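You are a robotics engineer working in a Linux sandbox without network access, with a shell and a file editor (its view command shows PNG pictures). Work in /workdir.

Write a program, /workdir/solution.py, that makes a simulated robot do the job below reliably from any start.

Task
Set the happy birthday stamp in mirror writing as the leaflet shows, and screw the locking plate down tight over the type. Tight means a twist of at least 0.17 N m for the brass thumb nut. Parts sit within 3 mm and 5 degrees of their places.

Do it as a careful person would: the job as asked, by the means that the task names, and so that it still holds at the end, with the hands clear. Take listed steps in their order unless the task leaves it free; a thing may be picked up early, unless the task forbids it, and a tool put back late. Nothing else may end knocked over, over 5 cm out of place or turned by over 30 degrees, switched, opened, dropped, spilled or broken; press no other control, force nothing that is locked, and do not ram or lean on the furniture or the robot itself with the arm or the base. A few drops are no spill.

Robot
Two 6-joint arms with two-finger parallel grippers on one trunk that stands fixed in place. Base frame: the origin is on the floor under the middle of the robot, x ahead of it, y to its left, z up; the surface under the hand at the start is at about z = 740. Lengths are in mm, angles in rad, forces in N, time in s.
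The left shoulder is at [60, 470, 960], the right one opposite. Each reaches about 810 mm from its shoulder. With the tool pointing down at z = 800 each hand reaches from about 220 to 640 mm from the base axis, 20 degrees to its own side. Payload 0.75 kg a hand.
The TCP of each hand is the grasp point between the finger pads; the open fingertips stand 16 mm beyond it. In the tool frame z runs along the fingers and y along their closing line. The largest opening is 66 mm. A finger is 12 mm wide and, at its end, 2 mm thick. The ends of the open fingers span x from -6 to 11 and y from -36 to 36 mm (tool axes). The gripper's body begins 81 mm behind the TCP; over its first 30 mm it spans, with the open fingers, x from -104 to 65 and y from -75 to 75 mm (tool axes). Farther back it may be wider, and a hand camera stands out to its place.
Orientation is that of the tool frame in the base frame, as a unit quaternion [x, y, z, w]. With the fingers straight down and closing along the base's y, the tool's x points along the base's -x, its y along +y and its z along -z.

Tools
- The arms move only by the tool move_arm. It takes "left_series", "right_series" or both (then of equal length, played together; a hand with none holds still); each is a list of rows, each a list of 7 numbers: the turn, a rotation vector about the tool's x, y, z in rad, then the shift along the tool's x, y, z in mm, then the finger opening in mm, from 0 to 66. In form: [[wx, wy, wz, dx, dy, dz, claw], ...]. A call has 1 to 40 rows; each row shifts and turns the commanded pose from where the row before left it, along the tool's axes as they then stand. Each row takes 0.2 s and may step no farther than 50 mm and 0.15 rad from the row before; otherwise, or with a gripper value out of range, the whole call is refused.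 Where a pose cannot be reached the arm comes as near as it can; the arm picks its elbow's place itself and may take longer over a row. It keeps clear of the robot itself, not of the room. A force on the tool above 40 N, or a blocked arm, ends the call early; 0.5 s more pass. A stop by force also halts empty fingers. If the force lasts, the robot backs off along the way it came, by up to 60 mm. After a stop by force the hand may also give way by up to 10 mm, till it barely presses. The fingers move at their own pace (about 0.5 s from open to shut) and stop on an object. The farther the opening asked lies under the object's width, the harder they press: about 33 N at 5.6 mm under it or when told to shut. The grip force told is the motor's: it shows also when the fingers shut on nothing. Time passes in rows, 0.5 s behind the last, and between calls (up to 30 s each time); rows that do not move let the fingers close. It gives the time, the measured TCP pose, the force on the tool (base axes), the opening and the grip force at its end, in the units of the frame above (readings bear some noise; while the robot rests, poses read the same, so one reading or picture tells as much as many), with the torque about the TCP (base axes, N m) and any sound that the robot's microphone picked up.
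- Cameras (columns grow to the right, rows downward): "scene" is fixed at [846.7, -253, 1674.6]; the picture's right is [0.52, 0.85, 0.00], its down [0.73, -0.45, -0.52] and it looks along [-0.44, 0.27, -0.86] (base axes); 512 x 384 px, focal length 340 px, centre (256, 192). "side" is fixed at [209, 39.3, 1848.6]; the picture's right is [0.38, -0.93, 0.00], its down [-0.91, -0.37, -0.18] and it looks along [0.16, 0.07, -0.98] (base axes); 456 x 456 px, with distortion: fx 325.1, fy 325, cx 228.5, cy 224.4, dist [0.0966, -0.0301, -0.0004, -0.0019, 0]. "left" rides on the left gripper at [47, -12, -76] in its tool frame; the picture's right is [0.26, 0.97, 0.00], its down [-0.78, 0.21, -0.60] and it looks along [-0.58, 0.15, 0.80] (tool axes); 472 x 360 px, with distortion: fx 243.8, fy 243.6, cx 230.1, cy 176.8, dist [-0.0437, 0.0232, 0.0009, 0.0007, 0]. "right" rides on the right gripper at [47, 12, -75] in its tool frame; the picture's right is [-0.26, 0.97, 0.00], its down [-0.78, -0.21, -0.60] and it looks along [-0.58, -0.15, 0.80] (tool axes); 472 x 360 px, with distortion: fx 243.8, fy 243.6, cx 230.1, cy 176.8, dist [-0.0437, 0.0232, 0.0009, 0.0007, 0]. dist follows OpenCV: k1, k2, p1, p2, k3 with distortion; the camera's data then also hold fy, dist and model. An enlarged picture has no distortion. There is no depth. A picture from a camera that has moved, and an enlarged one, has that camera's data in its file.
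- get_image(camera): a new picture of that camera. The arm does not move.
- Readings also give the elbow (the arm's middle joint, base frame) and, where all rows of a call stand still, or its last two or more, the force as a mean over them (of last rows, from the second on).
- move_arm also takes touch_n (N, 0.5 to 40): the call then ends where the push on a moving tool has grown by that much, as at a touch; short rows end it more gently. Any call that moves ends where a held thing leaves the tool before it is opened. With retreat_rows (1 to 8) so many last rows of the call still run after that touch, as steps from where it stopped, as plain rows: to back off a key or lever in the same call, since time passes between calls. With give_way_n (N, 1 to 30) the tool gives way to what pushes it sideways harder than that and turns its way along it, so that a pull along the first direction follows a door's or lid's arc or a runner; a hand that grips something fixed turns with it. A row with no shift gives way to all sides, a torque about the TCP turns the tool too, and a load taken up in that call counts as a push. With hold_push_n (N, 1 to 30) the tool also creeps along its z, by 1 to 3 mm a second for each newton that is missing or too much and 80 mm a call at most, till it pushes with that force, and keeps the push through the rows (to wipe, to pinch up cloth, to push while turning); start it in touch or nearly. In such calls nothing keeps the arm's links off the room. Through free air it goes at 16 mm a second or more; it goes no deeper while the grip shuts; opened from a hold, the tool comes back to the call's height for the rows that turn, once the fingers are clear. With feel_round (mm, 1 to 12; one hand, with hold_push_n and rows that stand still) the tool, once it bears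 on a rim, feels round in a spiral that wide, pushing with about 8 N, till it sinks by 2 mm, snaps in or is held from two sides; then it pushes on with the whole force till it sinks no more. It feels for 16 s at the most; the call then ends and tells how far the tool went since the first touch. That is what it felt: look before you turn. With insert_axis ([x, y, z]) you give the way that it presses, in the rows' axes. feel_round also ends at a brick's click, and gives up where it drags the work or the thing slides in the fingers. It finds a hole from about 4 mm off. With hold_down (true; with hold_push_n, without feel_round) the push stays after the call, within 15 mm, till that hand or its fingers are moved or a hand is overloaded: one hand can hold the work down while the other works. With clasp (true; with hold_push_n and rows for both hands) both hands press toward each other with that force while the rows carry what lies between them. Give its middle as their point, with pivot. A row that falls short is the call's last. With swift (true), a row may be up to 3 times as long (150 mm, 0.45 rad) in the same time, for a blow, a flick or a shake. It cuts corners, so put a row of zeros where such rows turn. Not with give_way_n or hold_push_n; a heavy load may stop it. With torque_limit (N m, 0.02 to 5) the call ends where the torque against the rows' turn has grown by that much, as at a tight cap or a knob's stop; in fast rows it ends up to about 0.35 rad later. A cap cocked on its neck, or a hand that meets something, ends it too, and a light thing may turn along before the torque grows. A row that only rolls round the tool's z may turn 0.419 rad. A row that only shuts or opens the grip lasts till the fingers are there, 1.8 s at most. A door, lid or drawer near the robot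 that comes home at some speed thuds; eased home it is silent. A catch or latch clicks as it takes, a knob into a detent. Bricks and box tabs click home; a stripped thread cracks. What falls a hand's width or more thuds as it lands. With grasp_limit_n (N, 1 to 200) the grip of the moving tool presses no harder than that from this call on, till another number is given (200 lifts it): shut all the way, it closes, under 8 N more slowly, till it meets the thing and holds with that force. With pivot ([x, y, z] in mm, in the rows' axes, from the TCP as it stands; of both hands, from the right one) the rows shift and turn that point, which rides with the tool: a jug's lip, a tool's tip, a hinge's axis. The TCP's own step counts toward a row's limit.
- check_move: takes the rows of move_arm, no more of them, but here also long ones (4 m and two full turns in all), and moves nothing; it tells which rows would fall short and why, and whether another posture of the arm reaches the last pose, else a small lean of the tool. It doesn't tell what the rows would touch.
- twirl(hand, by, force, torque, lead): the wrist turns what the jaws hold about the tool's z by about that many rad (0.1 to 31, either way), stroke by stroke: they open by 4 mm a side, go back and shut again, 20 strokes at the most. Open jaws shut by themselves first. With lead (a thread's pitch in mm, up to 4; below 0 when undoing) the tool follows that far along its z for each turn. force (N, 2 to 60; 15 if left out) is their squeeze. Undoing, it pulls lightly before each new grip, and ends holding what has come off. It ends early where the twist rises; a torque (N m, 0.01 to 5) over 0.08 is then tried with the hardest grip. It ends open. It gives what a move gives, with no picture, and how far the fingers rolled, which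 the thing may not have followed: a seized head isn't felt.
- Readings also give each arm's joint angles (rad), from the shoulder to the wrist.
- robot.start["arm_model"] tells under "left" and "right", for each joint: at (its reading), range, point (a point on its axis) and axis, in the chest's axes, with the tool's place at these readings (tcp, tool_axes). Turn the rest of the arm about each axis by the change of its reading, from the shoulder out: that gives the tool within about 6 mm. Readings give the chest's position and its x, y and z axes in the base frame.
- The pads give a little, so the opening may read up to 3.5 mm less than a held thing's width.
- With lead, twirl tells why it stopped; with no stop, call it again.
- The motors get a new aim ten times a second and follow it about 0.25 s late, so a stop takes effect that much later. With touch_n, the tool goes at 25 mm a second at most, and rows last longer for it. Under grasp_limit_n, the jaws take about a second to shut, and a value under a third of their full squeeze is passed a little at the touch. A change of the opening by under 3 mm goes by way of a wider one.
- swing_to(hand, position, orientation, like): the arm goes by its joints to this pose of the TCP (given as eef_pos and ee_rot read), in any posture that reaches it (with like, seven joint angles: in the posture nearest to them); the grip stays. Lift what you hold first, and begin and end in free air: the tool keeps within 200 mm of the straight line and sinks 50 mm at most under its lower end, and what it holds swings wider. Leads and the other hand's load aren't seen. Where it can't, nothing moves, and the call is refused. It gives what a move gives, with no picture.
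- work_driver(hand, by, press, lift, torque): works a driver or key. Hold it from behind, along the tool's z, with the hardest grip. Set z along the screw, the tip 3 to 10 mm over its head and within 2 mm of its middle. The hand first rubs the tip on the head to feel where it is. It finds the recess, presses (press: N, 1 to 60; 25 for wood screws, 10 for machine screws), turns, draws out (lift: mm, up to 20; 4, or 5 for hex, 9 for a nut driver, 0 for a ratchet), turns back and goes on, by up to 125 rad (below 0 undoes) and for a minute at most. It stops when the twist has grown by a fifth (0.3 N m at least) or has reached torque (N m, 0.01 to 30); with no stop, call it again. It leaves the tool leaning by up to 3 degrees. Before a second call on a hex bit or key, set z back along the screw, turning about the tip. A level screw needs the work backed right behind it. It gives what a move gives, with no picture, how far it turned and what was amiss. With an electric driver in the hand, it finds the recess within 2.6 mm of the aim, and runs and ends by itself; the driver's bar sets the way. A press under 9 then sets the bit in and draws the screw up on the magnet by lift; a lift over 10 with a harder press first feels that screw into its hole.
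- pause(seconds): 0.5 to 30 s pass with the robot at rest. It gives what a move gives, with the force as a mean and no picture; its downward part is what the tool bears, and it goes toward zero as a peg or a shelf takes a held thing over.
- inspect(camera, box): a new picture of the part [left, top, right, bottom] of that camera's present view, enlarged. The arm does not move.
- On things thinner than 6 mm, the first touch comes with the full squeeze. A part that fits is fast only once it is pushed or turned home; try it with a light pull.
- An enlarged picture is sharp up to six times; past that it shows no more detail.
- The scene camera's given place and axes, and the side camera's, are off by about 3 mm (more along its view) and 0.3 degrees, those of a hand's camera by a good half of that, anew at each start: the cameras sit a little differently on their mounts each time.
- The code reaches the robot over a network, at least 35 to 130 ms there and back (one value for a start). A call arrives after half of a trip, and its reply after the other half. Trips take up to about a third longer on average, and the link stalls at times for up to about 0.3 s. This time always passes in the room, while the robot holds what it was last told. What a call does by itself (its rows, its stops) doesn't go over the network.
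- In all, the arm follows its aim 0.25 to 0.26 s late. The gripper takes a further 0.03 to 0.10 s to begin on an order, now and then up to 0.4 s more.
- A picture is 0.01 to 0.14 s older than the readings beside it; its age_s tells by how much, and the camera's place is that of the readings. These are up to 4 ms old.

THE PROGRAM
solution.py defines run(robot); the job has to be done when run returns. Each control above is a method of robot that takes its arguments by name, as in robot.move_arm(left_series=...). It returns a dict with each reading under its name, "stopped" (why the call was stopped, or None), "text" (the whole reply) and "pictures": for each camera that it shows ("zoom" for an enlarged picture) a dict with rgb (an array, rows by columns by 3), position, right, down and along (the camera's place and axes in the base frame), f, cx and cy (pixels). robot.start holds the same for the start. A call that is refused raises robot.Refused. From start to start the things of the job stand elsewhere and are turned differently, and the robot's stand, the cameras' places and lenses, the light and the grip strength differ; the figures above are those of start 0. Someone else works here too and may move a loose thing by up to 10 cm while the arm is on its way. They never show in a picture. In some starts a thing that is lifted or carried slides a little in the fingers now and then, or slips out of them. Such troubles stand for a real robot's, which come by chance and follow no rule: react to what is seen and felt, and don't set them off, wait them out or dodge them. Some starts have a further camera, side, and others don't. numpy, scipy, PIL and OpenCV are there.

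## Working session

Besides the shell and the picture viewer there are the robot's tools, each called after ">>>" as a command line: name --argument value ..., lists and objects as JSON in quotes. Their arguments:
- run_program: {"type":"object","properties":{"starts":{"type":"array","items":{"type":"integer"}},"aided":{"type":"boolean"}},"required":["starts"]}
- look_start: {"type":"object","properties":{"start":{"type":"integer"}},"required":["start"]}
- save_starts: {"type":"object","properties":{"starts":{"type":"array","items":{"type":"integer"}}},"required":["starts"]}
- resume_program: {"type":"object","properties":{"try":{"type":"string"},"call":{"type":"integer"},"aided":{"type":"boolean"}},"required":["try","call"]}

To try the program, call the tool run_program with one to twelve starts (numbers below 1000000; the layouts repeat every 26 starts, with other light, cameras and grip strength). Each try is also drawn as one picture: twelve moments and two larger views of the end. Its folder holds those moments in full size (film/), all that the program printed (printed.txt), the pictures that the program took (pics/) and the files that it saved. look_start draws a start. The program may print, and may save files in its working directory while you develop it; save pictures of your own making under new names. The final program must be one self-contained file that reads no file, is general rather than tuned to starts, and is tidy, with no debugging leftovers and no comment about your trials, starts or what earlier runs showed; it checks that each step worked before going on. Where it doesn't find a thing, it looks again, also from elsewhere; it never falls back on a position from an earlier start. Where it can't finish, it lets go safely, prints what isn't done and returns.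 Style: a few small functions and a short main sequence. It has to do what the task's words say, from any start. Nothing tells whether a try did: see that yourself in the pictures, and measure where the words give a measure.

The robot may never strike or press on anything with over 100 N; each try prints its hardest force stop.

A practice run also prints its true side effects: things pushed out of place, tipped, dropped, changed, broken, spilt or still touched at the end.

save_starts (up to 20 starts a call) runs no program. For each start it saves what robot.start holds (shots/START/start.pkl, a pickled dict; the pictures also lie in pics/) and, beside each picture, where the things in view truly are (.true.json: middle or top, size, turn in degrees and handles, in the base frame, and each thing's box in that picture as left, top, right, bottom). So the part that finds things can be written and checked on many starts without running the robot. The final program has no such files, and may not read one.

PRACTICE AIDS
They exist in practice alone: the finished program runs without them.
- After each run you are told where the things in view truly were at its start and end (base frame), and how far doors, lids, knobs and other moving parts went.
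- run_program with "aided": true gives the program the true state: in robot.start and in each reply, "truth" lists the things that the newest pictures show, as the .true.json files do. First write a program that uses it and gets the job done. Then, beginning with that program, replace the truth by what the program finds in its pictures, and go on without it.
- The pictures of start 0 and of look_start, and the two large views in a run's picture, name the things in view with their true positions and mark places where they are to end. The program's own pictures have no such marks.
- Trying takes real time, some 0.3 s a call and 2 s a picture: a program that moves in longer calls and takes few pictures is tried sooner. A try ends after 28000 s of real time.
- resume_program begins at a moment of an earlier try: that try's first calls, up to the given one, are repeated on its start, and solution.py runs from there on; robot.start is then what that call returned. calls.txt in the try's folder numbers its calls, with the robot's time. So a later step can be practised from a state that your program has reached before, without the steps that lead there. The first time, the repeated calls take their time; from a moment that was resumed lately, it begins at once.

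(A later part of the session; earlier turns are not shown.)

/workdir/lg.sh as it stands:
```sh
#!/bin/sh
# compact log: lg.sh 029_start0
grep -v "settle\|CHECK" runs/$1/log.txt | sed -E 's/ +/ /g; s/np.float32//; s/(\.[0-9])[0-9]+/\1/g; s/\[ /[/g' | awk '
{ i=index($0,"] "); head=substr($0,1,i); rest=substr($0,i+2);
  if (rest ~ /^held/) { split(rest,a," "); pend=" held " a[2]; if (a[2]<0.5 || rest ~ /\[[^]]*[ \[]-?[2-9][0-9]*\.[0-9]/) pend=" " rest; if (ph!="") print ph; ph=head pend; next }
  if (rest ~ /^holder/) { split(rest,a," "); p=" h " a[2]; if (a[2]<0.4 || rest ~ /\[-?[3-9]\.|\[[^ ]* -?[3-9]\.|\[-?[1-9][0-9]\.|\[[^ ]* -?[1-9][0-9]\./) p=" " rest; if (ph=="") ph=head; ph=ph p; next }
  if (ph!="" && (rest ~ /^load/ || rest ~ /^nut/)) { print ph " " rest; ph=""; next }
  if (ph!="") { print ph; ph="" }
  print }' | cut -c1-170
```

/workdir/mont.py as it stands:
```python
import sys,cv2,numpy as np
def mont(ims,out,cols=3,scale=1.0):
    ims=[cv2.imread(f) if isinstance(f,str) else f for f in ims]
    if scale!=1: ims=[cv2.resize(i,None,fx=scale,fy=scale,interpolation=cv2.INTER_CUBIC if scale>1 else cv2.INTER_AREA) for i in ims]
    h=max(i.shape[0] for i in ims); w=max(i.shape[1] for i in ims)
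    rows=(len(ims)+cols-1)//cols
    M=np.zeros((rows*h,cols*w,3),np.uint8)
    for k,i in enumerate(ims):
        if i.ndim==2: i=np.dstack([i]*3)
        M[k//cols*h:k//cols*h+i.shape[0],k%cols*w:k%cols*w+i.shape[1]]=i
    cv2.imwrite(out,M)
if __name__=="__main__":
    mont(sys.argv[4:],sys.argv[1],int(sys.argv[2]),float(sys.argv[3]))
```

>>> run_program --starts '[20,21,22,23,24,25,104,68,61,69,2,55]'

```text
start 20: the program ran to its end; ended at 1380 s after 666 calls; force stops 0; side effects: none; picture: runs/041_start20/film.png
truly, at the start (base frame, mm): greeting stamp holder middle [383.0, 7.0, 768.0], turned -119.0 degrees; leaf type middle [591.0, 239.0, 766.0], turned -176.0 degrees; flower type middle [472.0, 179.0, 766.0], turned 168.0 degrees; letter h type middle [350.0, 169.0, 766.0], turned 123.0 degrees; letter a type middle [308.0, 228.0, 757.0], turned -176.0 degrees; letter p type middle [500.0, 1.0, 766.0], turned -170.0 degrees; letter p type middle [585.0, 279.0, 766.0], turned 93.0 degrees; letter y type middle [304.0, -215.0, 747.0], turned -28.0 degrees; flower type middle [603.0, 346.0, 766.0], turned 147.0 degrees; leaf type middle [528.0, 207.0, 766.0], turned 102.0 degrees; letter b type middle [520.0, -272.0, 766.0], turned -5.0 degrees; letter i type middle [559.0, -227.0, 766.0], turned -124.0 degrees; letter r type middle [452.0, 317.0, 766.0], turned 126.0 degrees; letter t type middle [316.0, -305.0, 757.0], turned 141.0 degrees; letter h type middle [483.0, -272.0, 766.0], turned 173.0 degrees; letter d type middle [456.0, 220.0, 766.0], turned -179.0 degrees
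truly, at the end (base frame, mm): greeting stamp holder middle [364.0, 12.0, 768.0], turned -118.0 degrees; leaf type middle [411.0, 64.0, 778.0], turned -118.0 degrees; flower type middle [355.0, -41.0, 778.0], turned 62.0 degrees; letter h type middle [353.0, 28.0, 778.0], turned 62.0 degrees; letter a type middle [369.0, 58.0, 778.0], turned -118.0 degrees; letter p type middle [387.0, 19.0, 778.0], turned -118.0 degrees; letter p type middle [379.0, 4.0, 778.0], turned -118.0 degrees; letter y type middle [377.0, 73.0, 778.0], turned -118.0 degrees; flower type middle [403.0, 49.0, 778.0], turned -118.0 degrees; leaf type middle [347.0, -55.0, 778.0], turned -118.0 degrees; letter b type middle [321.0, -32.0, 778.0], turned -118.0 degrees; letter i type middle [329.0, -17.0, 778.0], turned 62.0 degrees; letter r type middle [337.0, -2.0, 778.0], turned -118.0 degrees; letter t type middle [345.0, 13.0, 778.0], turned -118.0 degrees; letter h type middle [363.0, -26.0, 778.0], turned -118.0 degrees; letter d type middle [361.0, 42.0, 778.0], turned -118.0 degrees
DONE
cpu 281 t 1380.2

start 21: the program ran to its end; ended at 2524 s after 897 calls; force stops 0; side effects: none; picture: runs/041_start21/film.png
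truly, at the start (base frame, mm): greeting stamp holder middle [376.0, -38.0, 768.0], turned 116.0 degrees; leaf type middle [431.0, 314.0, 766.0], turned -81.0 degrees; flower type middle [505.0, 149.0, 766.0], turned 55.0 degrees; letter h type middle [560.0, 275.0, 766.0], turned 151.0 degrees; letter a type middle [339.0, 181.0, 766.0], turned 81.0 degrees; letter p type middle [585.0, -301.0, 766.0], turned 153.0 degrees; letter p type middle [626.0, 300.0, 766.0], turned 139.0 degrees; letter y type middle [297.0, -287.0, 747.0], turned 38.0 degrees; flower type middle [287.0, 290.0, 747.0], turned 168.0 degrees; leaf type middle [555.0, 182.0, 766.0], turned 84.0 degrees; letter b type middle [428.0, -386.0, 757.0], turned 111.0 degrees; letter i type middle [417.0, -347.0, 766.0], turned 45.0 degrees; letter r type middle [637.0, 241.0, 766.0], turned 30.0 degrees; letter t type middle [420.0, -277.0, 766.0], turned 166.0 degrees; letter h type middle [360.0, -388.0, 757.0], turned -136.0 degrees; letter d type middle [360.0, 318.0, 766.0], turned -49.0 degrees
truly, at the end (base frame, mm): greeting stamp holder middle [374.0, -38.0, 768.0], turned 116.0 degrees; leaf type middle [329.0, 16.0, 778.0], turned -64.0 degrees; flower type middle [337.0, 1.0, 778.0], turned 116.0 degrees; letter h type middle [398.0, -43.0, 774.0], turned -82.0 degrees; letter a type middle [339.0, 181.0, 766.0], turned 81.0 degrees; letter p type middle [359.0, -45.0, 778.0], turned 116.0 degrees; letter p type middle [366.0, -61.0, 778.0], turned 116.0 degrees; letter y type middle [461.0, -4.0, 766.0], turned 90.0 degrees; flower type middle [381.0, -91.0, 778.0], turned 116.0 degrees; leaf type middle [388.0, -106.0, 778.0], turned -64.0 degrees; letter b type middle [363.0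, 23.0, 778.0], turned 116.0 degrees; letter i type middle [371.0, 8.0, 778.0], turned 116.0 degrees; letter r type middle [378.0, -8.0, 778.0], turned 116.0 degrees; letter t type middle [385.0, -22.0, 778.0], turned 117.0 degrees; letter h type middle [344.0, -14.0, 778.0], turned -64.0 degrees; letter d type middle [430.0, 54.0, 766.0], turned 115.0 degrees
GAVEUP no H is to be seen
GAVEUP no H is to be seen
cpu 1114 t 2523.8

start 22: the program ran to its end; ended at 1544 s after 741 calls; force stops 0; side effects: none; picture: runs/041_start22/film.png
truly, at the start (base frame, mm): greeting stamp holder middle [410.0, 19.0, 768.0], turned 68.0 degrees; leaf type middle [581.0, 260.0, 766.0], turned 76.0 degrees; flower type middle [462.0, 369.0, 766.0], turned -172.0 degrees; letter h type middle [301.0, 66.0, 757.0], turned 47.0 degrees; letter a type middle [558.0, 295.0, 766.0], turned 93.0 degrees; letter p type middle [297.0, 106.0, 757.0], turned 162.0 degrees; letter p type middle [606.0, 315.0, 766.0], turned -130.0 degrees; letter y type middle [606.0, -212.0, 766.0], turned -12.0 degrees; flower type middle [383.0, 410.0, 757.0], turned -173.0 degrees; leaf type middle [354.0, 181.0, 766.0], turned 138.0 degrees; letter b type middle [529.0, -52.0, 766.0], turned -127.0 degrees; letter i type middle [340.0, -166.0, 766.0], turned 145.0 degrees; letter r type middle [380.0, 364.0, 766.0], turned 63.0 degrees; letter t type middle [368.0, -368.0, 757.0], turned 169.0 degrees; letter h type middle [510.0, -213.0, 766.0], turned 121.0 degrees; letter d type middle [386.0, 458.0, 757.0], turned -34.0 degrees
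truly, at the end (base frame, mm): greeting stamp holder middle [408.0, 6.0, 768.0], turned 68.0 degrees; leaf type middle [366.0, -51.0, 778.0], turned 68.0 degrees; flower type middle [372.0, -35.0, 778.0], turned -112.0 degrees; letter h type middle [404.0, 44.0, 778.0], turned 68.0 degrees; letter a type middle [398.0, 29.0, 778.0], turned 68.0 degrees; letter p type middle [392.0, 13.0, 778.0], turned 68.0 degrees; letter p type middle [385.0, -3.0, 778.0], turned 68.0 degrees; letter y type middle [379.0, -19.0, 778.0], turned 68.0 degrees; flower type middle [411.0, 60.0, 778.0], turned -112.0 degrees; leaf type middle [417.0, 76.0, 778.0], turned 68.0 degrees; letter b type middle [445.0, 55.0, 778.0], turned 68.0 degrees; letter i type middle [439.0, 39.0, 778.0], turned 68.0 degrees; letter r type middle [433.0, 24.0, 778.0], turned 68.0 degrees; letter t type middle [426.0, 8.0, 778.0], turned 68.0 degrees; letter h type middle [420.0, -8.0, 778.0], turned -112.0 degrees; letter d type middle [414.0, -24.0, 778.0], turned 68.0 degrees
DONE
cpu 344 t 1543.6

start 23: the program ran to its end; ended at 1842 s after 847 calls; force stops 0; side effects: none; picture: runs/041_start23/film.png
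truly, at the start (base frame, mm): greeting stamp holder middle [460.0, 35.0, 768.0], turned -90.0 degrees; leaf type middle [533.0, 369.0, 766.0], turned 179.0 degrees; flower type middle [383.0, 97.0, 766.0], turned -108.0 degrees; letter h type middle [572.0, 406.0, 757.0], turned 6.0 degrees; letter a type middle [388.0, 461.0, 757.0], turned 64.0 degrees; letter p type middle [368.0, -95.0, 766.0], turned -41.0 degrees; letter p type middle [557.0, 228.0, 766.0], turned 131.0 degrees; letter y type middle [523.0, 67.0, 766.0], turned 26.0 degrees; flower type middle [667.0, 303.0, 747.0], turned -21.0 degrees; leaf type middle [451.0, 399.0, 747.0], turned -119.0 degrees; letter b type middle [476.0, -295.0, 766.0], turned -100.0 degrees; letter i type middle [339.0, 121.0, 766.0], turned -118.0 degrees; letter r type middle [387.0, 322.0, 766.0], turned 177.0 degrees; letter t type middle [299.0, -239.0, 757.0], turned -110.0 degrees; letter h type middle [379.0, -262.0, 766.0], turned -116.0 degrees; letter d type middle [301.0, -37.0, 757.0], turned -140.0 degrees
truly, at the end (base frame, mm): greeting stamp holder middle [453.0, 37.0, 768.0], turned -93.0 degrees; leaf type middle [466.0, -32.0, 778.0], turned 87.0 degrees; flower type middle [467.0, -15.0, 778.0], turned -93.0 degrees; letter h type middle [468.0, 2.0, 778.0], turned -93.0 degrees; letter a type middle [469.0, 19.0, 778.0], turned -93.0 degrees; letter p type middle [471.0, 53.0, 778.0], turned -93.0 degrees; letter p type middle [470.0, 36.0, 778.0], turned -93.0 degrees; letter y type middle [472.0, 70.0, 778.0], turned -93.0 degrees; flower type middle [473.0, 87.0, 778.0], turned 87.0 degrees; leaf type middle [473.0, 104.0, 778.0], turned -93.0 degrees; letter b type middle [433.0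, -21.0, 778.0], turned -93.0 degrees; letter i type middle [434.0, -5.0, 778.0], turned 87.0 degrees; letter r type middle [435.0, 12.0, 778.0], turned -93.0 degrees; letter t type middle [435.0, 29.0, 778.0], turned -93.0 degrees; letter h type middle [436.0, 46.0, 778.0], turned 87.0 degrees; letter d type middle [437.0, 63.0, 778.0], turned -93.0 degrees
DONE
cpu 497 t 1842.1

start 24: the program ran to its end; ended at 1293 s after 637 calls; force stops 0; side effects: none; picture: runs/041_start24/film.png
truly, at the start (base frame, mm): greeting stamp holder middle [410.0, -15.0, 768.0], turned -90.0 degrees; leaf type middle [436.0, 250.0, 766.0], turned -69.0 degrees; flower type middle [314.0, 396.0, 757.0], turned 25.0 degrees; letter h type middle [287.0, 33.0, 766.0], turned -39.0 degrees; letter a type middle [349.0, 219.0, 766.0], turned -141.0 degrees; letter p type middle [485.0, -172.0, 766.0], turned -87.0 degrees; letter p type middle [477.0, 268.0, 766.0], turned 116.0 degrees; letter y type middle [320.0, -116.0, 766.0], turned 65.0 degrees; flower type middle [290.0, -67.0, 766.0], turned -156.0 degrees; leaf type middle [476.0, -29.0, 766.0], turned 163.0 degrees; letter b type middle [359.0, -352.0, 756.0], turned 4.0 degrees; letter i type middle [570.0, -221.0, 766.0], turned 46.0 degrees; letter r type middle [333.0, 355.0, 757.0], turned 73.0 degrees; letter t type middle [376.0, -234.0, 766.0], turned -11.0 degrees; letter h type middle [318.0, -157.0, 766.0], turned -140.0 degrees; letter d type middle [288.0, -15.0, 766.0], turned -7.0 degrees
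truly, at the end (base frame, mm): greeting stamp holder middle [404.0, -7.0, 768.0], turned -93.0 degrees; leaf type middle [425.0, 60.0, 778.0], turned 87.0 degrees; flower type middle [424.0, 43.0, 778.0], turned -93.0 degrees; letter h type middle [388.0, 2.0, 778.0], turned 87.0 degrees; letter a type middle [390.0, 36.0, 778.0], turned -93.0 degrees; letter p type middle [422.0, -8.0, 778.0], turned -93.0 degrees; letter p type middle [423.0, 9.0, 778.0], turned -93.0 degrees; letter y type middle [423.0, 26.0, 778.0], turned -93.0 degrees; flower type middle [419.0, -58.0, 778.0], turned 87.0 degrees; leaf type middle [419.0, -75.0, 778.0], turned -93.0 degrees; letter b type middle [385.0, -65.0, 778.0], turned -93.0 degrees; letter i type middle [386.0, -48.0, 778.0], turned 87.0 degrees; letter r type middle [387.0, -31.0, 778.0], turned -93.0 degrees; letter t type middle [387.0, -15.0, 778.0], turned -93.0 degrees; letter h type middle [420.0, -42.0, 778.0], turned -93.0 degrees; letter d type middle [389.0, 19.0, 778.0], turned -93.0 degrees
DONE
cpu 269 t 1292.9

start 25: the program ran to its end; ended at 1464 s after 772 calls; force stops 0; side effects: none; picture: runs/041_start25/film.png
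truly, at the start (base frame, mm): greeting stamp holder middle [460.0, 35.0, 768.0], turned -90.0 degrees; leaf type middle [355.0, -9.0, 766.0], turned 56.0 degrees; flower type middle [583.0, 327.0, 766.0], turned -88.0 degrees; letter h type middle [359.0, 462.0, 757.0], turned 21.0 degrees; letter a type middle [526.0, 116.0, 766.0], turned -34.0 degrees; letter p type middle [476.0, -344.0, 757.0], turned 34.0 degrees; letter p type middle [341.0, 316.0, 766.0], turned -126.0 degrees; letter y type middle [508.0, -248.0, 766.0], turned -175.0 degrees; flower type middle [304.0, 108.0, 747.0], turned -144.0 degrees; leaf type middle [374.0, 264.0, 766.0], turned -7.0 degrees; letter b type middle [447.0, -396.0, 757.0], turned -11.0 degrees; letter i type middle [308.0, -105.0, 757.0], turned 166.0 degrees; letter r type middle [430.0, 364.0, 766.0], turned -67.0 degrees; letter t type middle [551.0, -280.0, 766.0], turned 93.0 degrees; letter h type middle [478.0, -196.0, 766.0], turned 27.0 degrees; letter d type middle [493.0, 387.0, 757.0], turned -84.0 degrees
truly, at the end (base frame, mm): greeting stamp holder middle [434.0, 38.0, 768.0], turned -97.0 degrees; leaf type middle [442.0, -32.0, 778.0], turned 83.0 degrees; flower type middle [444.0, -15.0, 778.0], turned -97.0 degrees; letter h type middle [447.0, 2.0, 778.0], turned 83.0 degrees; letter a type middle [449.0, 18.0, 778.0], turned -97.0 degrees; letter p type middle [453.0, 52.0, 778.0], turned -97.0 degrees; letter p type middle [451.0, 35.0, 778.0], turned -97.0 degrees; letter y type middle [425.0, 98.0, 778.0], turned -97.0 degrees; flower type middle [457.0, 86.0, 778.0], turned 83.0 degrees; leaf type middle [459.0, 103.0, 778.0], turned 83.0 degrees; letter b type middle [410.0, -19.0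, 778.0], turned -97.0 degrees; letter i type middle [412.0, -2.0, 778.0], turned -97.0 degrees; letter r type middle [414.0, 15.0, 778.0], turned -97.0 degrees; letter t type middle [416.0, 32.0, 778.0], turned -97.0 degrees; letter h type middle [418.0, 48.0, 778.0], turned -97.0 degrees; letter d type middle [420.0, 65.0, 778.0], turned -97.0 degrees
DONE
cpu 290 t 1463.7

start 104: the program ran to its end; ended at 1497 s after 718 calls; force stops 0; side effects: none; picture: runs/041_start104/film.png
truly, at the start (base frame, mm): greeting stamp holder middle [410.0, -15.0, 768.0], turned -90.0 degrees; leaf type middle [345.0, 86.0, 766.0], turned -137.0 degrees; flower type middle [418.0, 324.0, 766.0], turned 56.0 degrees; letter h type middle [508.0, 321.0, 766.0], turned 2.0 degrees; letter a type middle [450.0, 377.0, 757.0], turned 92.0 degrees; letter p type middle [286.0, -76.0, 766.0], turned 42.0 degrees; letter p type middle [339.0, -137.0, 766.0], turned 25.0 degrees; letter y type middle [323.0, -293.0, 766.0], turned -84.0 degrees; flower type middle [400.0, 162.0, 766.0], turned 42.0 degrees; leaf type middle [628.0, 224.0, 755.0], turned -82.0 degrees; letter b type middle [504.0, -262.0, 766.0], turned 144.0 degrees; letter i type middle [481.0, -119.0, 766.0], turned -117.0 degrees; letter r type middle [250.0, 247.0, 757.0], turned 103.0 degrees; letter t type middle [497.0, 137.0, 766.0], turned 172.0 degrees; letter h type middle [281.0, -127.0, 766.0], turned 63.0 degrees; letter d type middle [284.0, 67.0, 766.0], turned 171.0 degrees
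truly, at the end (base frame, mm): greeting stamp holder middle [394.0, -10.0, 768.0], turned -91.0 degrees; leaf type middle [410.0, -78.0, 778.0], turned -91.0 degrees; flower type middle [412.0, 41.0, 778.0], turned -92.0 degrees; letter h type middle [377.0, -1.0, 778.0], turned -91.0 degrees; letter a type middle [378.0, 33.0, 778.0], turned -91.0 degrees; letter p type middle [411.0, 7.0, 778.0], turned -91.0 degrees; letter p type middle [411.0, -10.0, 778.0], turned -91.0 degrees; letter y type middle [412.0, 24.0, 778.0], turned -91.0 degrees; flower type middle [410.0, -61.0, 778.0], turned 89.0 degrees; leaf type middle [413.0, 58.0, 778.0], turned 89.0 degrees; letter b type middle [376.0, -69.0, 778.0], turned -91.0 degrees; letter i type middle [376.0, -52.0, 778.0], turned -91.0 degrees; letter r type middle [376.0, -35.0, 778.0], turned -91.0 degrees; letter t type middle [377.0, -18.0, 778.0], turned -91.0 degrees; letter h type middle [410.0, -44.0, 778.0], turned 88.0 degrees; letter d type middle [378.0, 16.0, 778.0], turned -91.0 degrees
DONE
cpu 311 t 1496.6

start 68: the program ran to its end; ended at 1483 s after 714 calls; force stops 0; side effects: none; picture: runs/041_start68/film.png
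truly, at the start (base frame, mm): greeting stamp holder middle [410.0, -15.0, 768.0], turned -90.0 degrees; leaf type middle [253.0, 103.0, 747.0], turned 42.0 degrees; flower type middle [248.0, 44.0, 747.0], turned -165.0 degrees; letter h type middle [381.0, 363.0, 757.0], turned 37.0 degrees; letter a type middle [372.0, 178.0, 766.0], turned -57.0 degrees; letter p type middle [525.0, -309.0, 766.0], turned -74.0 degrees; letter p type middle [484.0, -54.0, 766.0], turned 5.0 degrees; letter y type middle [263.0, -225.0, 757.0], turned -105.0 degrees; flower type middle [527.0, 186.0, 766.0], turned -101.0 degrees; leaf type middle [284.0, -31.0, 766.0], turned -35.0 degrees; letter b type middle [332.0, -81.0, 766.0], turned 19.0 degrees; letter i type middle [441.0, -257.0, 766.0], turned 84.0 degrees; letter r type middle [390.0, 249.0, 766.0], turned -10.0 degrees; letter t type middle [526.0, -254.0, 766.0], turned -154.0 degrees; letter h type middle [484.0, -217.0, 766.0], turned -119.0 degrees; letter d type middle [452.0, 204.0, 766.0], turned -80.0 degrees
truly, at the end (base frame, mm): greeting stamp holder middle [405.0, -10.0, 768.0], turned -95.0 degrees; leaf type middle [427.0, 56.0, 778.0], turned -95.0 degrees; flower type middle [426.0, 39.0, 778.0], turned 85.0 degrees; letter h type middle [389.0, 0.0, 778.0], turned 85.0 degrees; letter a type middle [391.0, 34.0, 778.0], turned -95.0 degrees; letter p type middle [422.0, -11.0, 778.0], turned -95.0 degrees; letter p type middle [423.0, 6.0, 778.0], turned -95.0 degrees; letter y type middle [425.0, 23.0, 778.0], turned -95.0 degrees; flower type middle [418.0, -62.0, 778.0], turned -95.0 degrees; leaf type middle [416.0, -79.0, 778.0], turned -95.0 degrees; letter b type middle [383.0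, -68.0, 778.0], turned -95.0 degrees; letter i type middle [385.0, -51.0, 778.0], turned -95.0 degrees; letter r type middle [386.0, -34.0, 778.0], turned -95.0 degrees; letter t type middle [387.0, -17.0, 778.0], turned -95.0 degrees; letter h type middle [419.0, -45.0, 778.0], turned 85.0 degrees; letter d type middle [390.0, 17.0, 778.0], turned -95.0 degrees
DONE
cpu 289 t 1482.8

start 61: the program ran to its end; ended at 1494 s after 752 calls; force stops 0; side effects: none; picture: runs/041_start61/film.png
truly, at the start (base frame, mm): greeting stamp holder middle [422.0, 3.0, 768.0], turned 92.0 degrees; leaf type middle [264.0, 130.0, 757.0], turned -85.0 degrees; flower type middle [352.0, 206.0, 766.0], turned 121.0 degrees; letter h type middle [480.0, 248.0, 766.0], turned 162.0 degrees; letter a type middle [548.0, 197.0, 766.0], turned 147.0 degrees; letter p type middle [343.0, -386.0, 757.0], turned 31.0 degrees; letter p type middle [317.0, 363.0, 757.0], turned 76.0 degrees; letter y type middle [299.0, -71.0, 766.0], turned 5.0 degrees; flower type middle [489.0, 322.0, 766.0], turned -5.0 degrees; leaf type middle [583.0, 144.0, 766.0], turned 137.0 degrees; letter b type middle [293.0, -129.0, 766.0], turned -33.0 degrees; letter i type middle [317.0, -220.0, 766.0], turned -61.0 degrees; letter r type middle [507.0, 191.0, 766.0], turned 116.0 degrees; letter t type middle [467.0, -352.0, 766.0], turned 33.0 degrees; letter h type middle [332.0, -116.0, 766.0], turned -166.0 degrees; letter d type middle [253.0, 252.0, 747.0], turned -4.0 degrees
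truly, at the end (base frame, mm): greeting stamp holder middle [409.0, 5.0, 768.0], turned 87.0 degrees; leaf type middle [394.0, 73.0, 778.0], turned 87.0 degrees; flower type middle [394.0, 57.0, 778.0], turned 87.0 degrees; letter h type middle [393.0, 39.0, 778.0], turned 87.0 degrees; letter a type middle [423.0, -39.0, 778.0], turned 87.0 degrees; letter p type middle [390.0, -11.0, 778.0], turned 87.0 degrees; letter p type middle [391.0, 5.0, 778.0], turned 87.0 degrees; letter y type middle [422.0, -55.0, 778.0], turned 87.0 degrees; flower type middle [389.0, -45.0, 778.0], turned -93.0 degrees; leaf type middle [388.0, -62.0, 778.0], turned 87.0 degrees; letter b type middle [428.0, 63.0, 778.0], turned 87.0 degrees; letter i type middle [427.0, 47.0, 778.0], turned -93.0 degrees; letter r type middle [426.0, 29.0, 778.0], turned 87.0 degrees; letter t type middle [426.0, 12.0, 778.0], turned 87.0 degrees; letter h type middle [425.0, -5.0, 778.0], turned -93.0 degrees; letter d type middle [424.0, -22.0, 778.0], turned 87.0 degrees
DONE
cpu 295 t 1493.8

start 69: the program ran to its end; ended at 1874 s after 986 calls; force stops 0; side effects: none; picture: runs/041_start69/film.png
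truly, at the start (base frame, mm): greeting stamp holder middle [460.0, 85.0, 768.0], turned -90.0 degrees; leaf type middle [383.0, 463.0, 757.0], turned 117.0 degrees; flower type middle [344.0, 128.0, 766.0], turned -31.0 degrees; letter h type middle [305.0, 244.0, 747.0], turned -123.0 degrees; letter a type middle [635.0, 457.0, 757.0], turned -132.0 degrees; letter p type middle [387.0, 185.0, 766.0], turned 120.0 degrees; letter p type middle [342.0, 56.0, 766.0], turned 95.0 degrees; letter y type middle [393.0, 15.0, 766.0], turned 16.0 degrees; flower type middle [367.0, 347.0, 766.0], turned -88.0 degrees; leaf type middle [513.0, 495.0, 757.0], turned -175.0 degrees; letter b type middle [418.0, -66.0, 766.0], turned 88.0 degrees; letter i type middle [299.0, -144.0, 757.0], turned 78.0 degrees; letter r type middle [336.0, 294.0, 766.0], turned -168.0 degrees; letter t type middle [294.0, 78.0, 757.0], turned -173.0 degrees; letter h type middle [549.0, -322.0, 757.0], turned -92.0 degrees; letter d type middle [470.0, 460.0, 757.0], turned -69.0 degrees
truly, at the end (base frame, mm): greeting stamp holder middle [415.0, 84.0, 768.0], turned -102.0 degrees; leaf type middle [418.0, 14.0, 778.0], turned 78.0 degrees; flower type middle [443.0, 130.0, 778.0], turned 78.0 degrees; letter h type middle [401.0, 96.0, 778.0], turned 78.0 degrees; letter a type middle [429.0, 64.0, 778.0], turned -102.0 degrees; letter p type middle [432.0, 80.0, 778.0], turned -102.0 degrees; letter p type middle [436.0, 97.0, 778.0], turned -103.0 degrees; letter y type middle [439.0, 113.0, 778.0], turned -103.0 degrees; flower type middle [421.0, 30.0, 778.0], turned -102.0 degrees; leaf type middle [447.0, 146.0, 778.0], turned 78.0 degrees; letter b type middle [386.0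, 29.0, 778.0], turned -102.0 degrees; letter i type middle [390.0, 46.0, 778.0], turned 78.0 degrees; letter r type middle [394.0, 63.0, 778.0], turned -103.0 degrees; letter t type middle [397.0, 79.0, 778.0], turned -103.0 degrees; letter h type middle [425.0, 47.0, 778.0], turned -103.0 degrees; letter d type middle [405.0, 113.0, 778.0], turned -103.0 degrees
DONE
cpu 327 t 1873.6

start 2: the program ran to its end; ended at 1708 s after 867 calls; force stops 0; side effects: none; picture: runs/041_start2/film.png
truly, at the start (base frame, mm): greeting stamp holder middle [460.0, 35.0, 768.0], turned -90.0 degrees; leaf type middle [347.0, 275.0, 766.0], turned 169.0 degrees; flower type middle [546.0, 333.0, 766.0], turned -41.0 degrees; letter h type middle [339.0, 211.0, 766.0], turned -34.0 degrees; letter a type middle [391.0, 453.0, 757.0], turned -160.0 degrees; letter p type middle [556.0, -269.0, 766.0], turned 146.0 degrees; letter p type middle [337.0, 92.0, 766.0], turned 82.0 degrees; letter y type middle [344.0, -194.0, 766.0], turned 56.0 degrees; flower type middle [518.0, -32.0, 766.0], turned 13.0 degrees; leaf type middle [511.0, 433.0, 757.0], turned -103.0 degrees; letter b type middle [413.0, -317.0, 757.0], turned -73.0 degrees; letter i type middle [536.0, 26.0, 766.0], turned 105.0 degrees; letter r type middle [607.0, 284.0, 766.0], turned 25.0 degrees; letter t type middle [303.0, -45.0, 757.0], turned 55.0 degrees; letter h type middle [548.0, -170.0, 766.0], turned -23.0 degrees; letter d type middle [390.0, 166.0, 766.0], turned -65.0 degrees
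truly, at the end (base frame, mm): greeting stamp holder middle [428.0, 91.0, 768.0], turned -97.0 degrees; leaf type middle [437.0, 22.0, 778.0], turned 83.0 degrees; flower type middle [452.0, 140.0, 778.0], turned 83.0 degrees; letter h type middle [442.0, 56.0, 778.0], turned 83.0 degrees; letter a type middle [444.0, 73.0, 778.0], turned -97.0 degrees; letter p type middle [448.0, 107.0, 778.0], turned -97.0 degrees; letter p type middle [446.0, 90.0, 778.0], turned -97.0 degrees; letter y type middle [419.0, 153.0, 778.0], turned -97.0 degrees; flower type middle [440.0, 39.0, 778.0], turned 83.0 degrees; leaf type middle [454.0, 157.0, 778.0], turned 83.0 degrees; letter b type middle [405.0, 35.0, 778.0], turned -97.0 degrees; letter i type middle [407.0, 52.0, 778.0], turned 83.0 degrees; letter r type middle [409.0, 68.0, 778.0], turned -97.0 degrees; letter t type middle [411.0, 85.0, 778.0], turned -97.0 degrees; letter h type middle [413.0, 102.0, 778.0], turned 83.0 degrees; letter d type middle [415.0, 119.0, 778.0], turned -97.0 degrees
DONE
cpu 354 t 1708.2

start 55: the program ran to its end; ended at 1421 s after 707 calls; force stops 0; side effects: none; picture: runs/041_start55/film.png
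truly, at the start (base frame, mm): greeting stamp holder middle [460.0, 35.0, 768.0], turned -90.0 degrees; leaf type middle [552.0, 221.0, 766.0], turned 177.0 degrees; flower type middle [546.0, 335.0, 766.0], turned -180.0 degrees; letter h type middle [376.0, 148.0, 766.0], turned -53.0 degrees; letter a type middle [360.0, 435.0, 757.0], turned 30.0 degrees; letter p type middle [502.0, -206.0, 766.0], turned -110.0 degrees; letter p type middle [304.0, 186.0, 757.0], turned -25.0 degrees; letter y type middle [470.0, -297.0, 766.0], turned -168.0 degrees; flower type middle [642.0, 289.0, 766.0], turned -138.0 degrees; leaf type middle [365.0, 30.0, 766.0], turned -25.0 degrees; letter b type middle [299.0, -228.0, 757.0], turned -51.0 degrees; letter i type middle [434.0, -162.0, 766.0], turned -40.0 degrees; letter r type middle [559.0, 283.0, 766.0], turned 61.0 degrees; letter t type middle [518.0, -250.0, 766.0], turned 24.0 degrees; letter h type middle [403.0, -345.0, 757.0], turned -26.0 degrees; letter d type middle [478.0, 214.0, 766.0], turned -9.0 degrees
truly, at the end (base frame, mm): greeting stamp holder middle [449.0, 44.0, 768.0], turned -94.0 degrees; leaf type middle [471.0, 111.0, 778.0], turned -94.0 degrees; flower type middle [462.0, -8.0, 778.0], turned 86.0 degrees; letter h type middle [464.0, 9.0, 778.0], turned -94.0 degrees; letter a type middle [465.0, 26.0, 778.0], turned -94.0 degrees; letter p type middle [468.0, 60.0, 778.0], turned -94.0 degrees; letter p type middle [466.0, 43.0, 778.0], turned -94.0 degrees; letter y type middle [469.0, 77.0, 778.0], turned -94.0 degrees; flower type middle [470.0, 94.0, 778.0], turned 86.0 degrees; leaf type middle [461.0, -24.0, 778.0], turned 86.0 degrees; letter b type middle [428.0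, -13.0, 778.0], turned -94.0 degrees; letter i type middle [429.0, 4.0, 778.0], turned -94.0 degrees; letter r type middle [431.0, 20.0, 778.0], turned -94.0 degrees; letter t type middle [432.0, 37.0, 778.0], turned -94.0 degrees; letter h type middle [433.0, 54.0, 778.0], turned -94.0 degrees; letter d type middle [434.0, 71.0, 778.0], turned -94.0 degrees
DONE
cpu 291 t 1420.5
```

```bash
cd /workdir && ./lg.sh 041_start21 | grep -n -E "plan|GONE|SET|GAVEUP|missed|doubt|witness|look round|survey|stopped" | cut -c1-150 | sed -n 25,140p
```

```text
121:[105 t656 c302] plan leaf [425. 60. 765.] right 5.2 True tilt 20.5 382
128:[111 t686 c318] SET leaf 0.7 [-0.5 0.1 0.5 -0.1 -0.2 0.2] 0.7 leaf
129:[111 t686 c318] plan R [631. 247. 765.] left 10.0 False tilt 19.6 165
137:[114 t713 c332] plan R [426. 58. 763.] left 1.0 True tilt 0.9 396
144:[120 t745 c349] SET R 0.6 [0.3 0.2 1.1 -0.4 0.3 -0.2] 0.8 R
145:[120 t745 c349] plan I [416. -342. 765.] right 1.4 True tilt 0.4 397
152:[126 t778 c365] SET I 0.7 [0.5 -0.3 1.1 1.4 -0.0 -1. ] 0.8 I
153:[126 t778 c365] plan T [419. -272. 763.] right 1.4 True tilt 1.0 274
160:[132 t806 c380] SET T 0.7 [-0.5 -0.3 0.7 -0.2 0.3 -0.1] 0.8 T
161:[132 t806 c380] plan B [429. -381. 754.] right 2.2 True tilt 0.3 397
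168:[138 t833 c395] SET B 0.6 [0.6 -0.5 0.9 -0.3 0.2 0.1] 0.8 B
169:[138 t833 c395] plan H [555. 281. 763.] left 5.2 True tilt 9.3 389
177:[144 t866 c414] SET H 0.6 [1.3 -0.1 3.9 -0.3 0.9 0.1] 0.8 H
178:[144 t866 c414] plan D [356. 320. 766.] left 8.8 True tilt 9.7 389
202:[161 t938 c461] SET P 0.6 [0.3 -0.4 0.5 -0.0 -0.9 0.1] 0.9 P
203:[161 t938 c461] SET P 0.6 [0.1 -0.3 0.2 -0.8 0.2 -0.2] 0.9 Y
204:[161 t938 c461] SET Y 0.6 [0.4 -0.4 1.2 -0.2 -0.2 0.1] 0.9 flower
205:[161 t938 c461] SET flower 0.6 [0.8 0.3 2.7 1.5 0.5 0.0] 0.9 leaf
206:[161 t938 c461] SET leaf 0.1 [3.7 0.3 1.8 -0.3 0.5 0.2] 0.3 leaf
207:[161 t938 c461] SET H 0.3 [-0.8 0.5 0.3 0.0 0. -0.2] 0.5 T
212:[164 t955 c469] SET flower 0.6 [0.2 -0.2 0.3 -0.0 -0.4 0.5] 0.9 flower
213:[164 t955 c469] SET H 0.6 [0.0 -0.3 2.6 -0.9 0.2 -0.6 ] 0.9 H
214:[164 t955 c469] SET leaf 0.6 [0.1 -0.1 -0.6 0.6 0.2 0.0] 0.9 leaf
215:[164 t955 c469] SET A 0.6 [0.3 -0.2 1.2 0.1 0.1 0.0] 0.9 A
216:[164 t955 c469] SET R 0.0 [0.1 0.1 -0.7 -0.1 -0.0 1. ] 0.9 R
217:[164 t955 c469] SET I 0.6 [-1.3 -0.0 0.2 -0.2 2.0 -0.5] 0.9 I
218:[164 t955 c469] SET T 0.6 [-0.2 -0.0 -0.3 0.0 0.8 -0.2] 0.9 T
219:[164 t955 c469] SET B 0.6 [-0.3 0.0 -0.7 0.0 0.6 0.4] 0.9 B
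221:[165 t960 c471] SET P 0.7 [-0.0 -0.3 -0.1 0.2 -0.0 0.2] 0.9 P
222:[165 t960 c471] SET Y 0.7 [-0.3 -0.2 0.7 -0.1 0.7 -0.1] 0.9 Y
223:[165 t960 c471] SET flower 0.7 [0.0 -0.4 -0.2 0.0 0.3 -0.4 ] 0.8 flower
224:[165 t960 c471] SET leaf 0.7 [-0.0 -0.3 0.1 0.0 0.3 -0.0] 0.9 leaf
225:[165 t960 c471] SET H 0.1 [2.8 1.1 0.5 1.1 0.1 -0.1] 0.3 B
227:[166 t965 c473] doubt [390. -36. 778.]
228:[166 t970 c477] witness 0.3 T91 0.1 T99 0.3 T98 0.2 T4 0.2 T3 0.2 T2 [391. -35. 759.]
229:[168 t970 c477] doubt [406. -68. 775.]
230:[168 t976 c481] witness 0.4 T89 0.4 T90 0.3 T1 0.3 T100 0.3 T1 0.2 T1 [407. -66. 759.]
231:[170 t976 c481] look round visit
232:[171 t980 c483] look round comb
233:[171 t987 c487] witness [465. -126. 759.]
234:[171 t987 c487] witness 0.1 T158 [438. -139. 759.]
235:[171 t987 c487] witness [412. -152. 759.]
236:[171 t987 c487] witness [385. -164. 759.]
237:[171 t987 c487] witness [452. -99. 759.]
238:[171 t987 c487] witness 0.3 T177 0.1 T92 0.1 T91 0.2 T177 0.2 T90 [425. -112. 759.]
239:[171 t987 c487] witness 0.0 T179 [399. -125. 759.]
240:[171 t987 c487] witness [372. -138. 759.]
241:[171 t987 c487] witness [439. -73. 759.]
242:[171 t987 c487] witness 0.5 T91 0.5 T91 0.4 T91 0.3 T3 0.3 T3 0.2 T2 [413. -85. 759.]
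243:[171 t987 c487] witness [359. -111. 759.]
244:[171 t987 c487] witness [426. -46. 759.]
245:[171 t987 c487] witness 0.1 T171 0.5 T175 0.3 T50 0.5 T93 0.3 T97 0.3 T1 [400. -59. 759.]
246:[171 t987 c487] witness [346. -84. 759.]
247:[171 t987 c487] witness [414. -19. 759.]
248:[171 t987 c487] witness 0.3 T50 0.2 T52 0.4 T98 0.2 T70 0.2 T87 0.3 T6 [387. -32. 759.]
249:[171 t987 c487] witness [333. -58. 759.]
250:[173 t1027 c492] witness [409. -11. 759.]
251:[173 t1027 c492] witness [329. -50. 759.]
252:[173 t1027 c492] witness [396. 15. 759.]
253:[173 t1027 c492] witness [316. -23. 759.]
254:[173 t1027 c492] witness [383. 42. 759.]
255:[173 t1027 c492] witness [303. 3. 759.]
256:[173 t1027 c492] witness [370. 69. 759.]
257:[173 t1027 c492] witness 0.0 T178 0.1 T1 [344. 56. 759.]
258:[173 t1027 c492] witness [317. 43. 759.]
259:[173 t1027 c492] witness [290. 30. 759.]
260:[173 t1027 c492] witness [357. 95. 759.]
261:[173 t1027 c492] witness 0.1 T165 0.2 N89 [331. 82. 759.]
262:[173 t1027 c492] witness 0.1 T165 [304. 70. 759.]
263:[173 t1027 c492] witness [277. 57. 759.]
264:[175 t1027 c492] plan None [392. -49. 793.] right 17.5 False tilt 58.2 171
266:[176 t1064 c495] plan None [396. -44. 782.] right 20.5 False tilt 39.3 35
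269:[179 t1085 c499] doubt [283. -77. 755.]
270:[179 t1091 c503] witness 0.1 N89 [283. -77. 759.]
271:[181 t1091 c503] look round visit
273:[182 t1099 c507] look round comb
274:[182 t1106 c511] witness [464. -126. 759.]
275:[182 t1106 c511] witness [437. -139. 759.]
276:[182 t1106 c511] witness [411. -152. 759.]
277:[182 t1106 c511] witness [384. -164. 759.]
278:[182 t1106 c511] witness [451. -99. 759.]
279:[182 t1106 c511] witness 0.2 T163 0.2 T92 0.2 T92 0.2 T176 0.2 T94 0.2 T2 [425. -112. 759.]
280:[182 t1106 c511] witness [398. -125. 759.]
281:[182 t1106 c511] witness [372. -138. 759.]
282:[182 t1106 c511] witness 0.2 T24 0.4 T169 [438. -73. 759.]
283:[182 t1106 c511] witness 0.4 T90 0.4 T90 0.3 T3 0.3 T3 0.2 T96 [412. -86. 759.]
284:[182 t1106 c511] witness [359. -111. 759.]
285:[182 t1106 c511] witness [426. -46. 759.]
286:[182 t1106 c511] witness 0.5 T171 0.5 T172 0.3 T1 0.1 T68 0.3 T89 0.3 T3 [399. -59. 759.]
287:[182 t1106 c511] witness [346. -85. 759.]
288:[182 t1106 c511] witness [413. -20. 759.]
289:[182 t1106 c511] witness 0.2 T71 0.2 T79 0.4 T99 0.3 T98 0.2 T50 0.2 T164 [386. -32. 759.]
290:[182 t1106 c511] witness [333. -58. 759.]
291:[184 t1146 c516] witness [408. -11. 759.]
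292:[184 t1146 c516] witness [328. -50. 759.]
293:[184 t1146 c516] witness [395. 15. 759.]
294:[184 t1146 c516] witness [315. -23. 759.]
295:[184 t1146 c516] witness [382. 42. 759.]
296:[184 t1146 c516] witness [302. 3. 759.]
297:[184 t1146 c516] witness [369. 68. 759.]
298:[184 t1146 c516] witness 0.1 T1 [343. 55. 759.]
299:[184 t1146 c516] witness [316. 43. 759.]
300:[184 t1146 c516] witness [290. 30. 759.]
301:[184 t1146 c516] witness 0.0 N93 [357. 95. 759.]
302:[184 t1146 c516] witness [330. 82. 759.]
303:[184 t1146 c516] witness 0.0 T165 [303. 69. 759.]
304:[184 t1146 c516] witness [277. 56. 759.]
305:[186 t1146 c516] plan None [393. -48. 793.] right 17.2 False tilt 48.8 36
307:[187 t1185 c521] missed 0.1
309:[188 t1192 c525] look round visit
310:[189 t1196 c527] look round comb
311:[189 t1203 c531] witness [465. -125. 759.]
312:[189 t1203 c531] witness [438. -138. 759.]
313:[189 t1203 c531] witness [412. -151. 759.]
314:[189 t1203 c531] witness [385. -163. 759.]
315:[189 t1203 c531] witness [452. -98. 759.]
```

View /workdir/runs/041_start21/film.png

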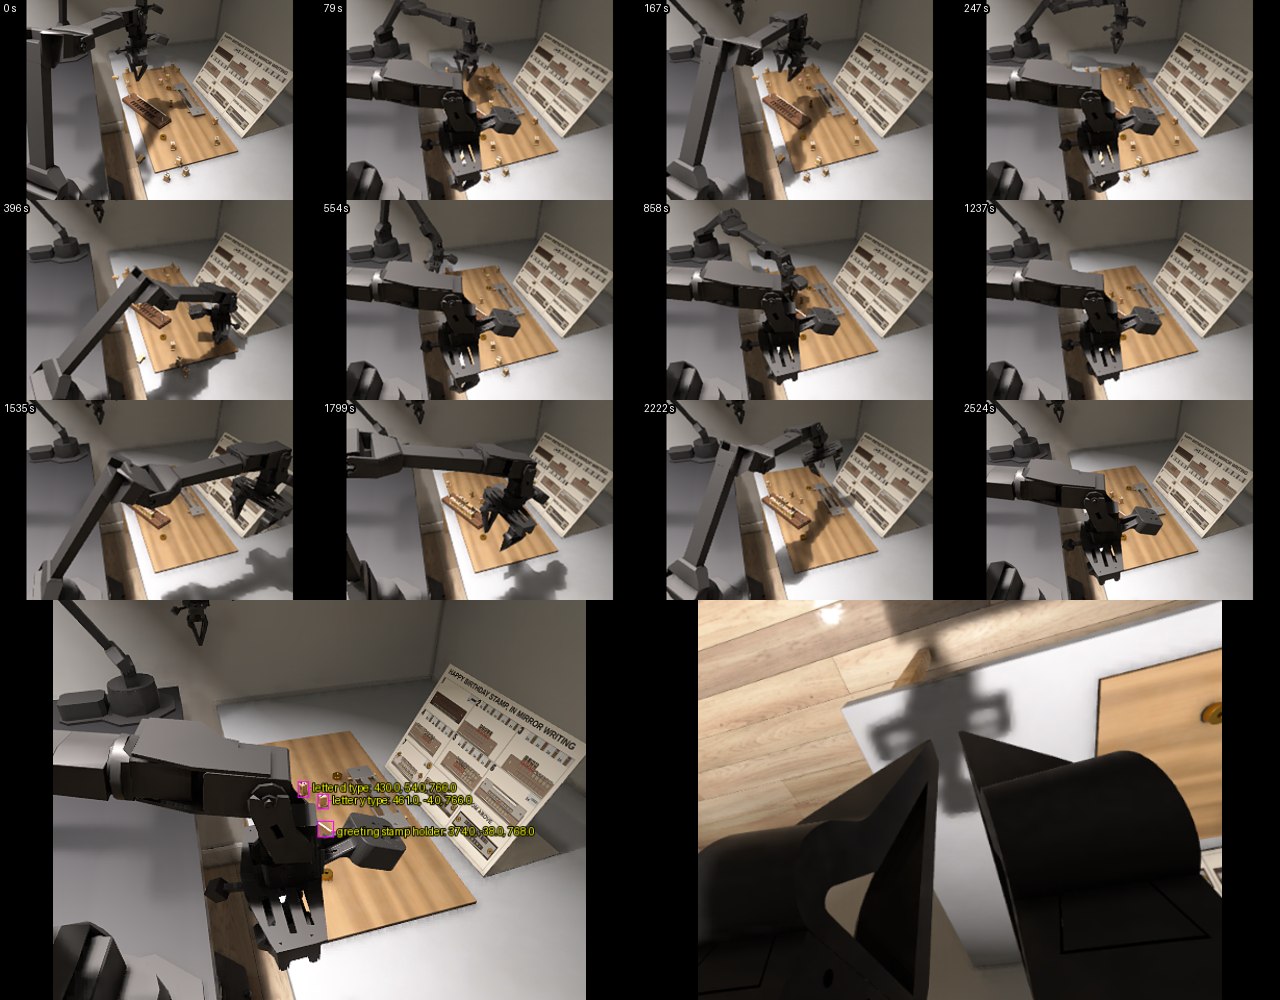

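```bash
cd /workdir && ./lg.sh 041_start21 | sed -n '169,201p;264,270p;305,309p'; cat sh.py; python sh.py 041_start21 141 142 143 147 148 149 150 151 152
```

```text
[138 t833 c395] plan H [555. 281. 763.] left 5.2 True tilt 9.3 389
[139 t843 c398] hover 0.6 [0.8 0.6 1.2 -0.0 1.4 -1.0]
[139 t849 c403] held 0.6
[140 t853 c404] resync 40 [2.3 -14.1 26.1 1.6 -10.5 -3.4]
[140 t855 c407] held 0.6 h 0.6 load [-4.6 1.1 45.2 0.1 -0.0 0.1 ]
[141 t858 c409] held 0.5 h 0.6 load [1.3 0.5 10.7 0.1 -0.0 0.3]
[142 t863 c411] held 0.5 h 0.5 load [-0.8 -0.2 0.0 -0.0 0.6 0.0]
[143 t866 c414] h 0.6
[144 t866 c414] SET H 0.6 [1.3 -0.1 3.9 -0.3 0.9 0.1] 0.8 H
[144 t866 c414] plan D [356. 320. 766.] left 8.8 True tilt 9.7 389
[145 t874 c416] hover 0.6 [0.1 -0.3 0.0 -0.5 0.4 1.4]
[145 t880 c421] held 0.6
[146 t887 c423] held 0.6 h 0.6 load [2.4 1.6 46.0 -0.2 -0.1 -0.1]
[147 t891 c424] resync 15 [0.7 -52.6 -71.1 1.2 30.7 -1.9]
[147 t892 c426] held 0.6 h 0.6 load [-15.4 -1.9 65.9 -0.9 5.1 -0.0]
[148 t894 c428] held 0.5 holder 0.4 [-6.8 0.5 0.7 -0.4 0.2 0.4] load [4.0 0.8 20.1 -0.0 1.3 -0.5]
[149 t896 c430] held 0.5 h 0.5 load [1.2 -0.8 34.9 -0.2 2.3 -0.1]
[150 t898 c432] held 0.5 h 0.5 load [0.6 -0.7 33.6 -0.2 1.9 0.0]
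[151 t900 c434] held 0.6 h 0.5 load [-4.2 -1.9 39.7 -0.5 3.5 0.5]
[152 t903 c436] held 0.5 h 0.4 load [1.7 -0.7 25.2 -0.2 1.6 0.2]
[153 t905 c438] held 0.6 h 0.5 load [-1.1 -0.7 34.7 -0.3 2.8 0.1]
[154 t907 c440] held 0.6 h 0.5 load [-1.4 -0.7 40.7 -0.4 3.2 0.1]
[155 t909 c442] held 0.6 h 0.4 load [1.3 0.0 31.7 -0.3 2.3 -0.3]
[156 t911 c444] held 0.6 h 0.5 load [-4.6 -0.8 62.4 -0.6 4.7 0.0]
[157 t913 c446] held 0.6 h 0.4 load [2.6 0.8 36.5 -0.0 2.2 0.0]
[158 t915 c448] held 0.6 h 0.5 load [-3.7 -0.6 49.2 -0.4 3.9 0.5]
[159 t917 c449] rest 0 0.1
[159 t920 c451] held 0.6
[159 t920 c451] rest 0 0.1
[159 t922 c452] put [0.5 0.3 -1.0 -0.0 0.1 -0.1]
[160 t926 c456] hover 0.6 [1.3 0.0 -0.9 -0.5 -0.7 -0.2]
[160 t935 c458] resync 40 [3.8 -14.7 28.2 -3.7 -13.9 6.0]
[160 t938 c461] h 0.5
[175 t1027 c492] plan None [392. -49. 793.] right 17.5 False tilt 58.2 171
[176 t1064 c495] hover 0.3 [6.7 -10.6 -0.9 1.1 -2.3 -1.0]
[176 t1064 c495] plan None [396. -44. 782.] right 20.5 False tilt 39.3 35
[177 t1072 c497] hover 0.2 [-0.9 -3.1 -11.4 0.6 0.6 -1.2]
[178 t1085 c499] h 0.6
[179 t1085 c499] doubt [283. -77. 755.]
[179 t1091 c503] witness 0.1 N89 [283. -77. 759.]
[186 t1146 c516] plan None [393. -48. 793.] right 17.2 False tilt 48.8 36
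[187 t1181 c519] hover 0.3 [4.2 1.2 -2.4 0.4 0.6 -2.2]
[187 t1185 c521] missed 0.1
[187 t1192 c525] h 0.6
[188 t1192 c525] look round visit
import sys,glob; sys.path.insert(0,'/workdir')
from solution import *
from mont import mont
L=pickle.load(open('runs/'+sys.argv[1]+'/data.pkl','rb'))
ims=[]
for i in sys.argv[2:]:
    l=L[int(i)]; im=draw(full(l[1]),[(shp(n),p) for n,p in l[2]],1); cv2.putText(im,f'{i} {l[0]}',(4,16),0,.55,(0,0,255),2); ims.append(im)
mont(ims,'v/a.png',3 if len(ims)<7 else 4,1.3 if len(ims)<7 else 1)
```

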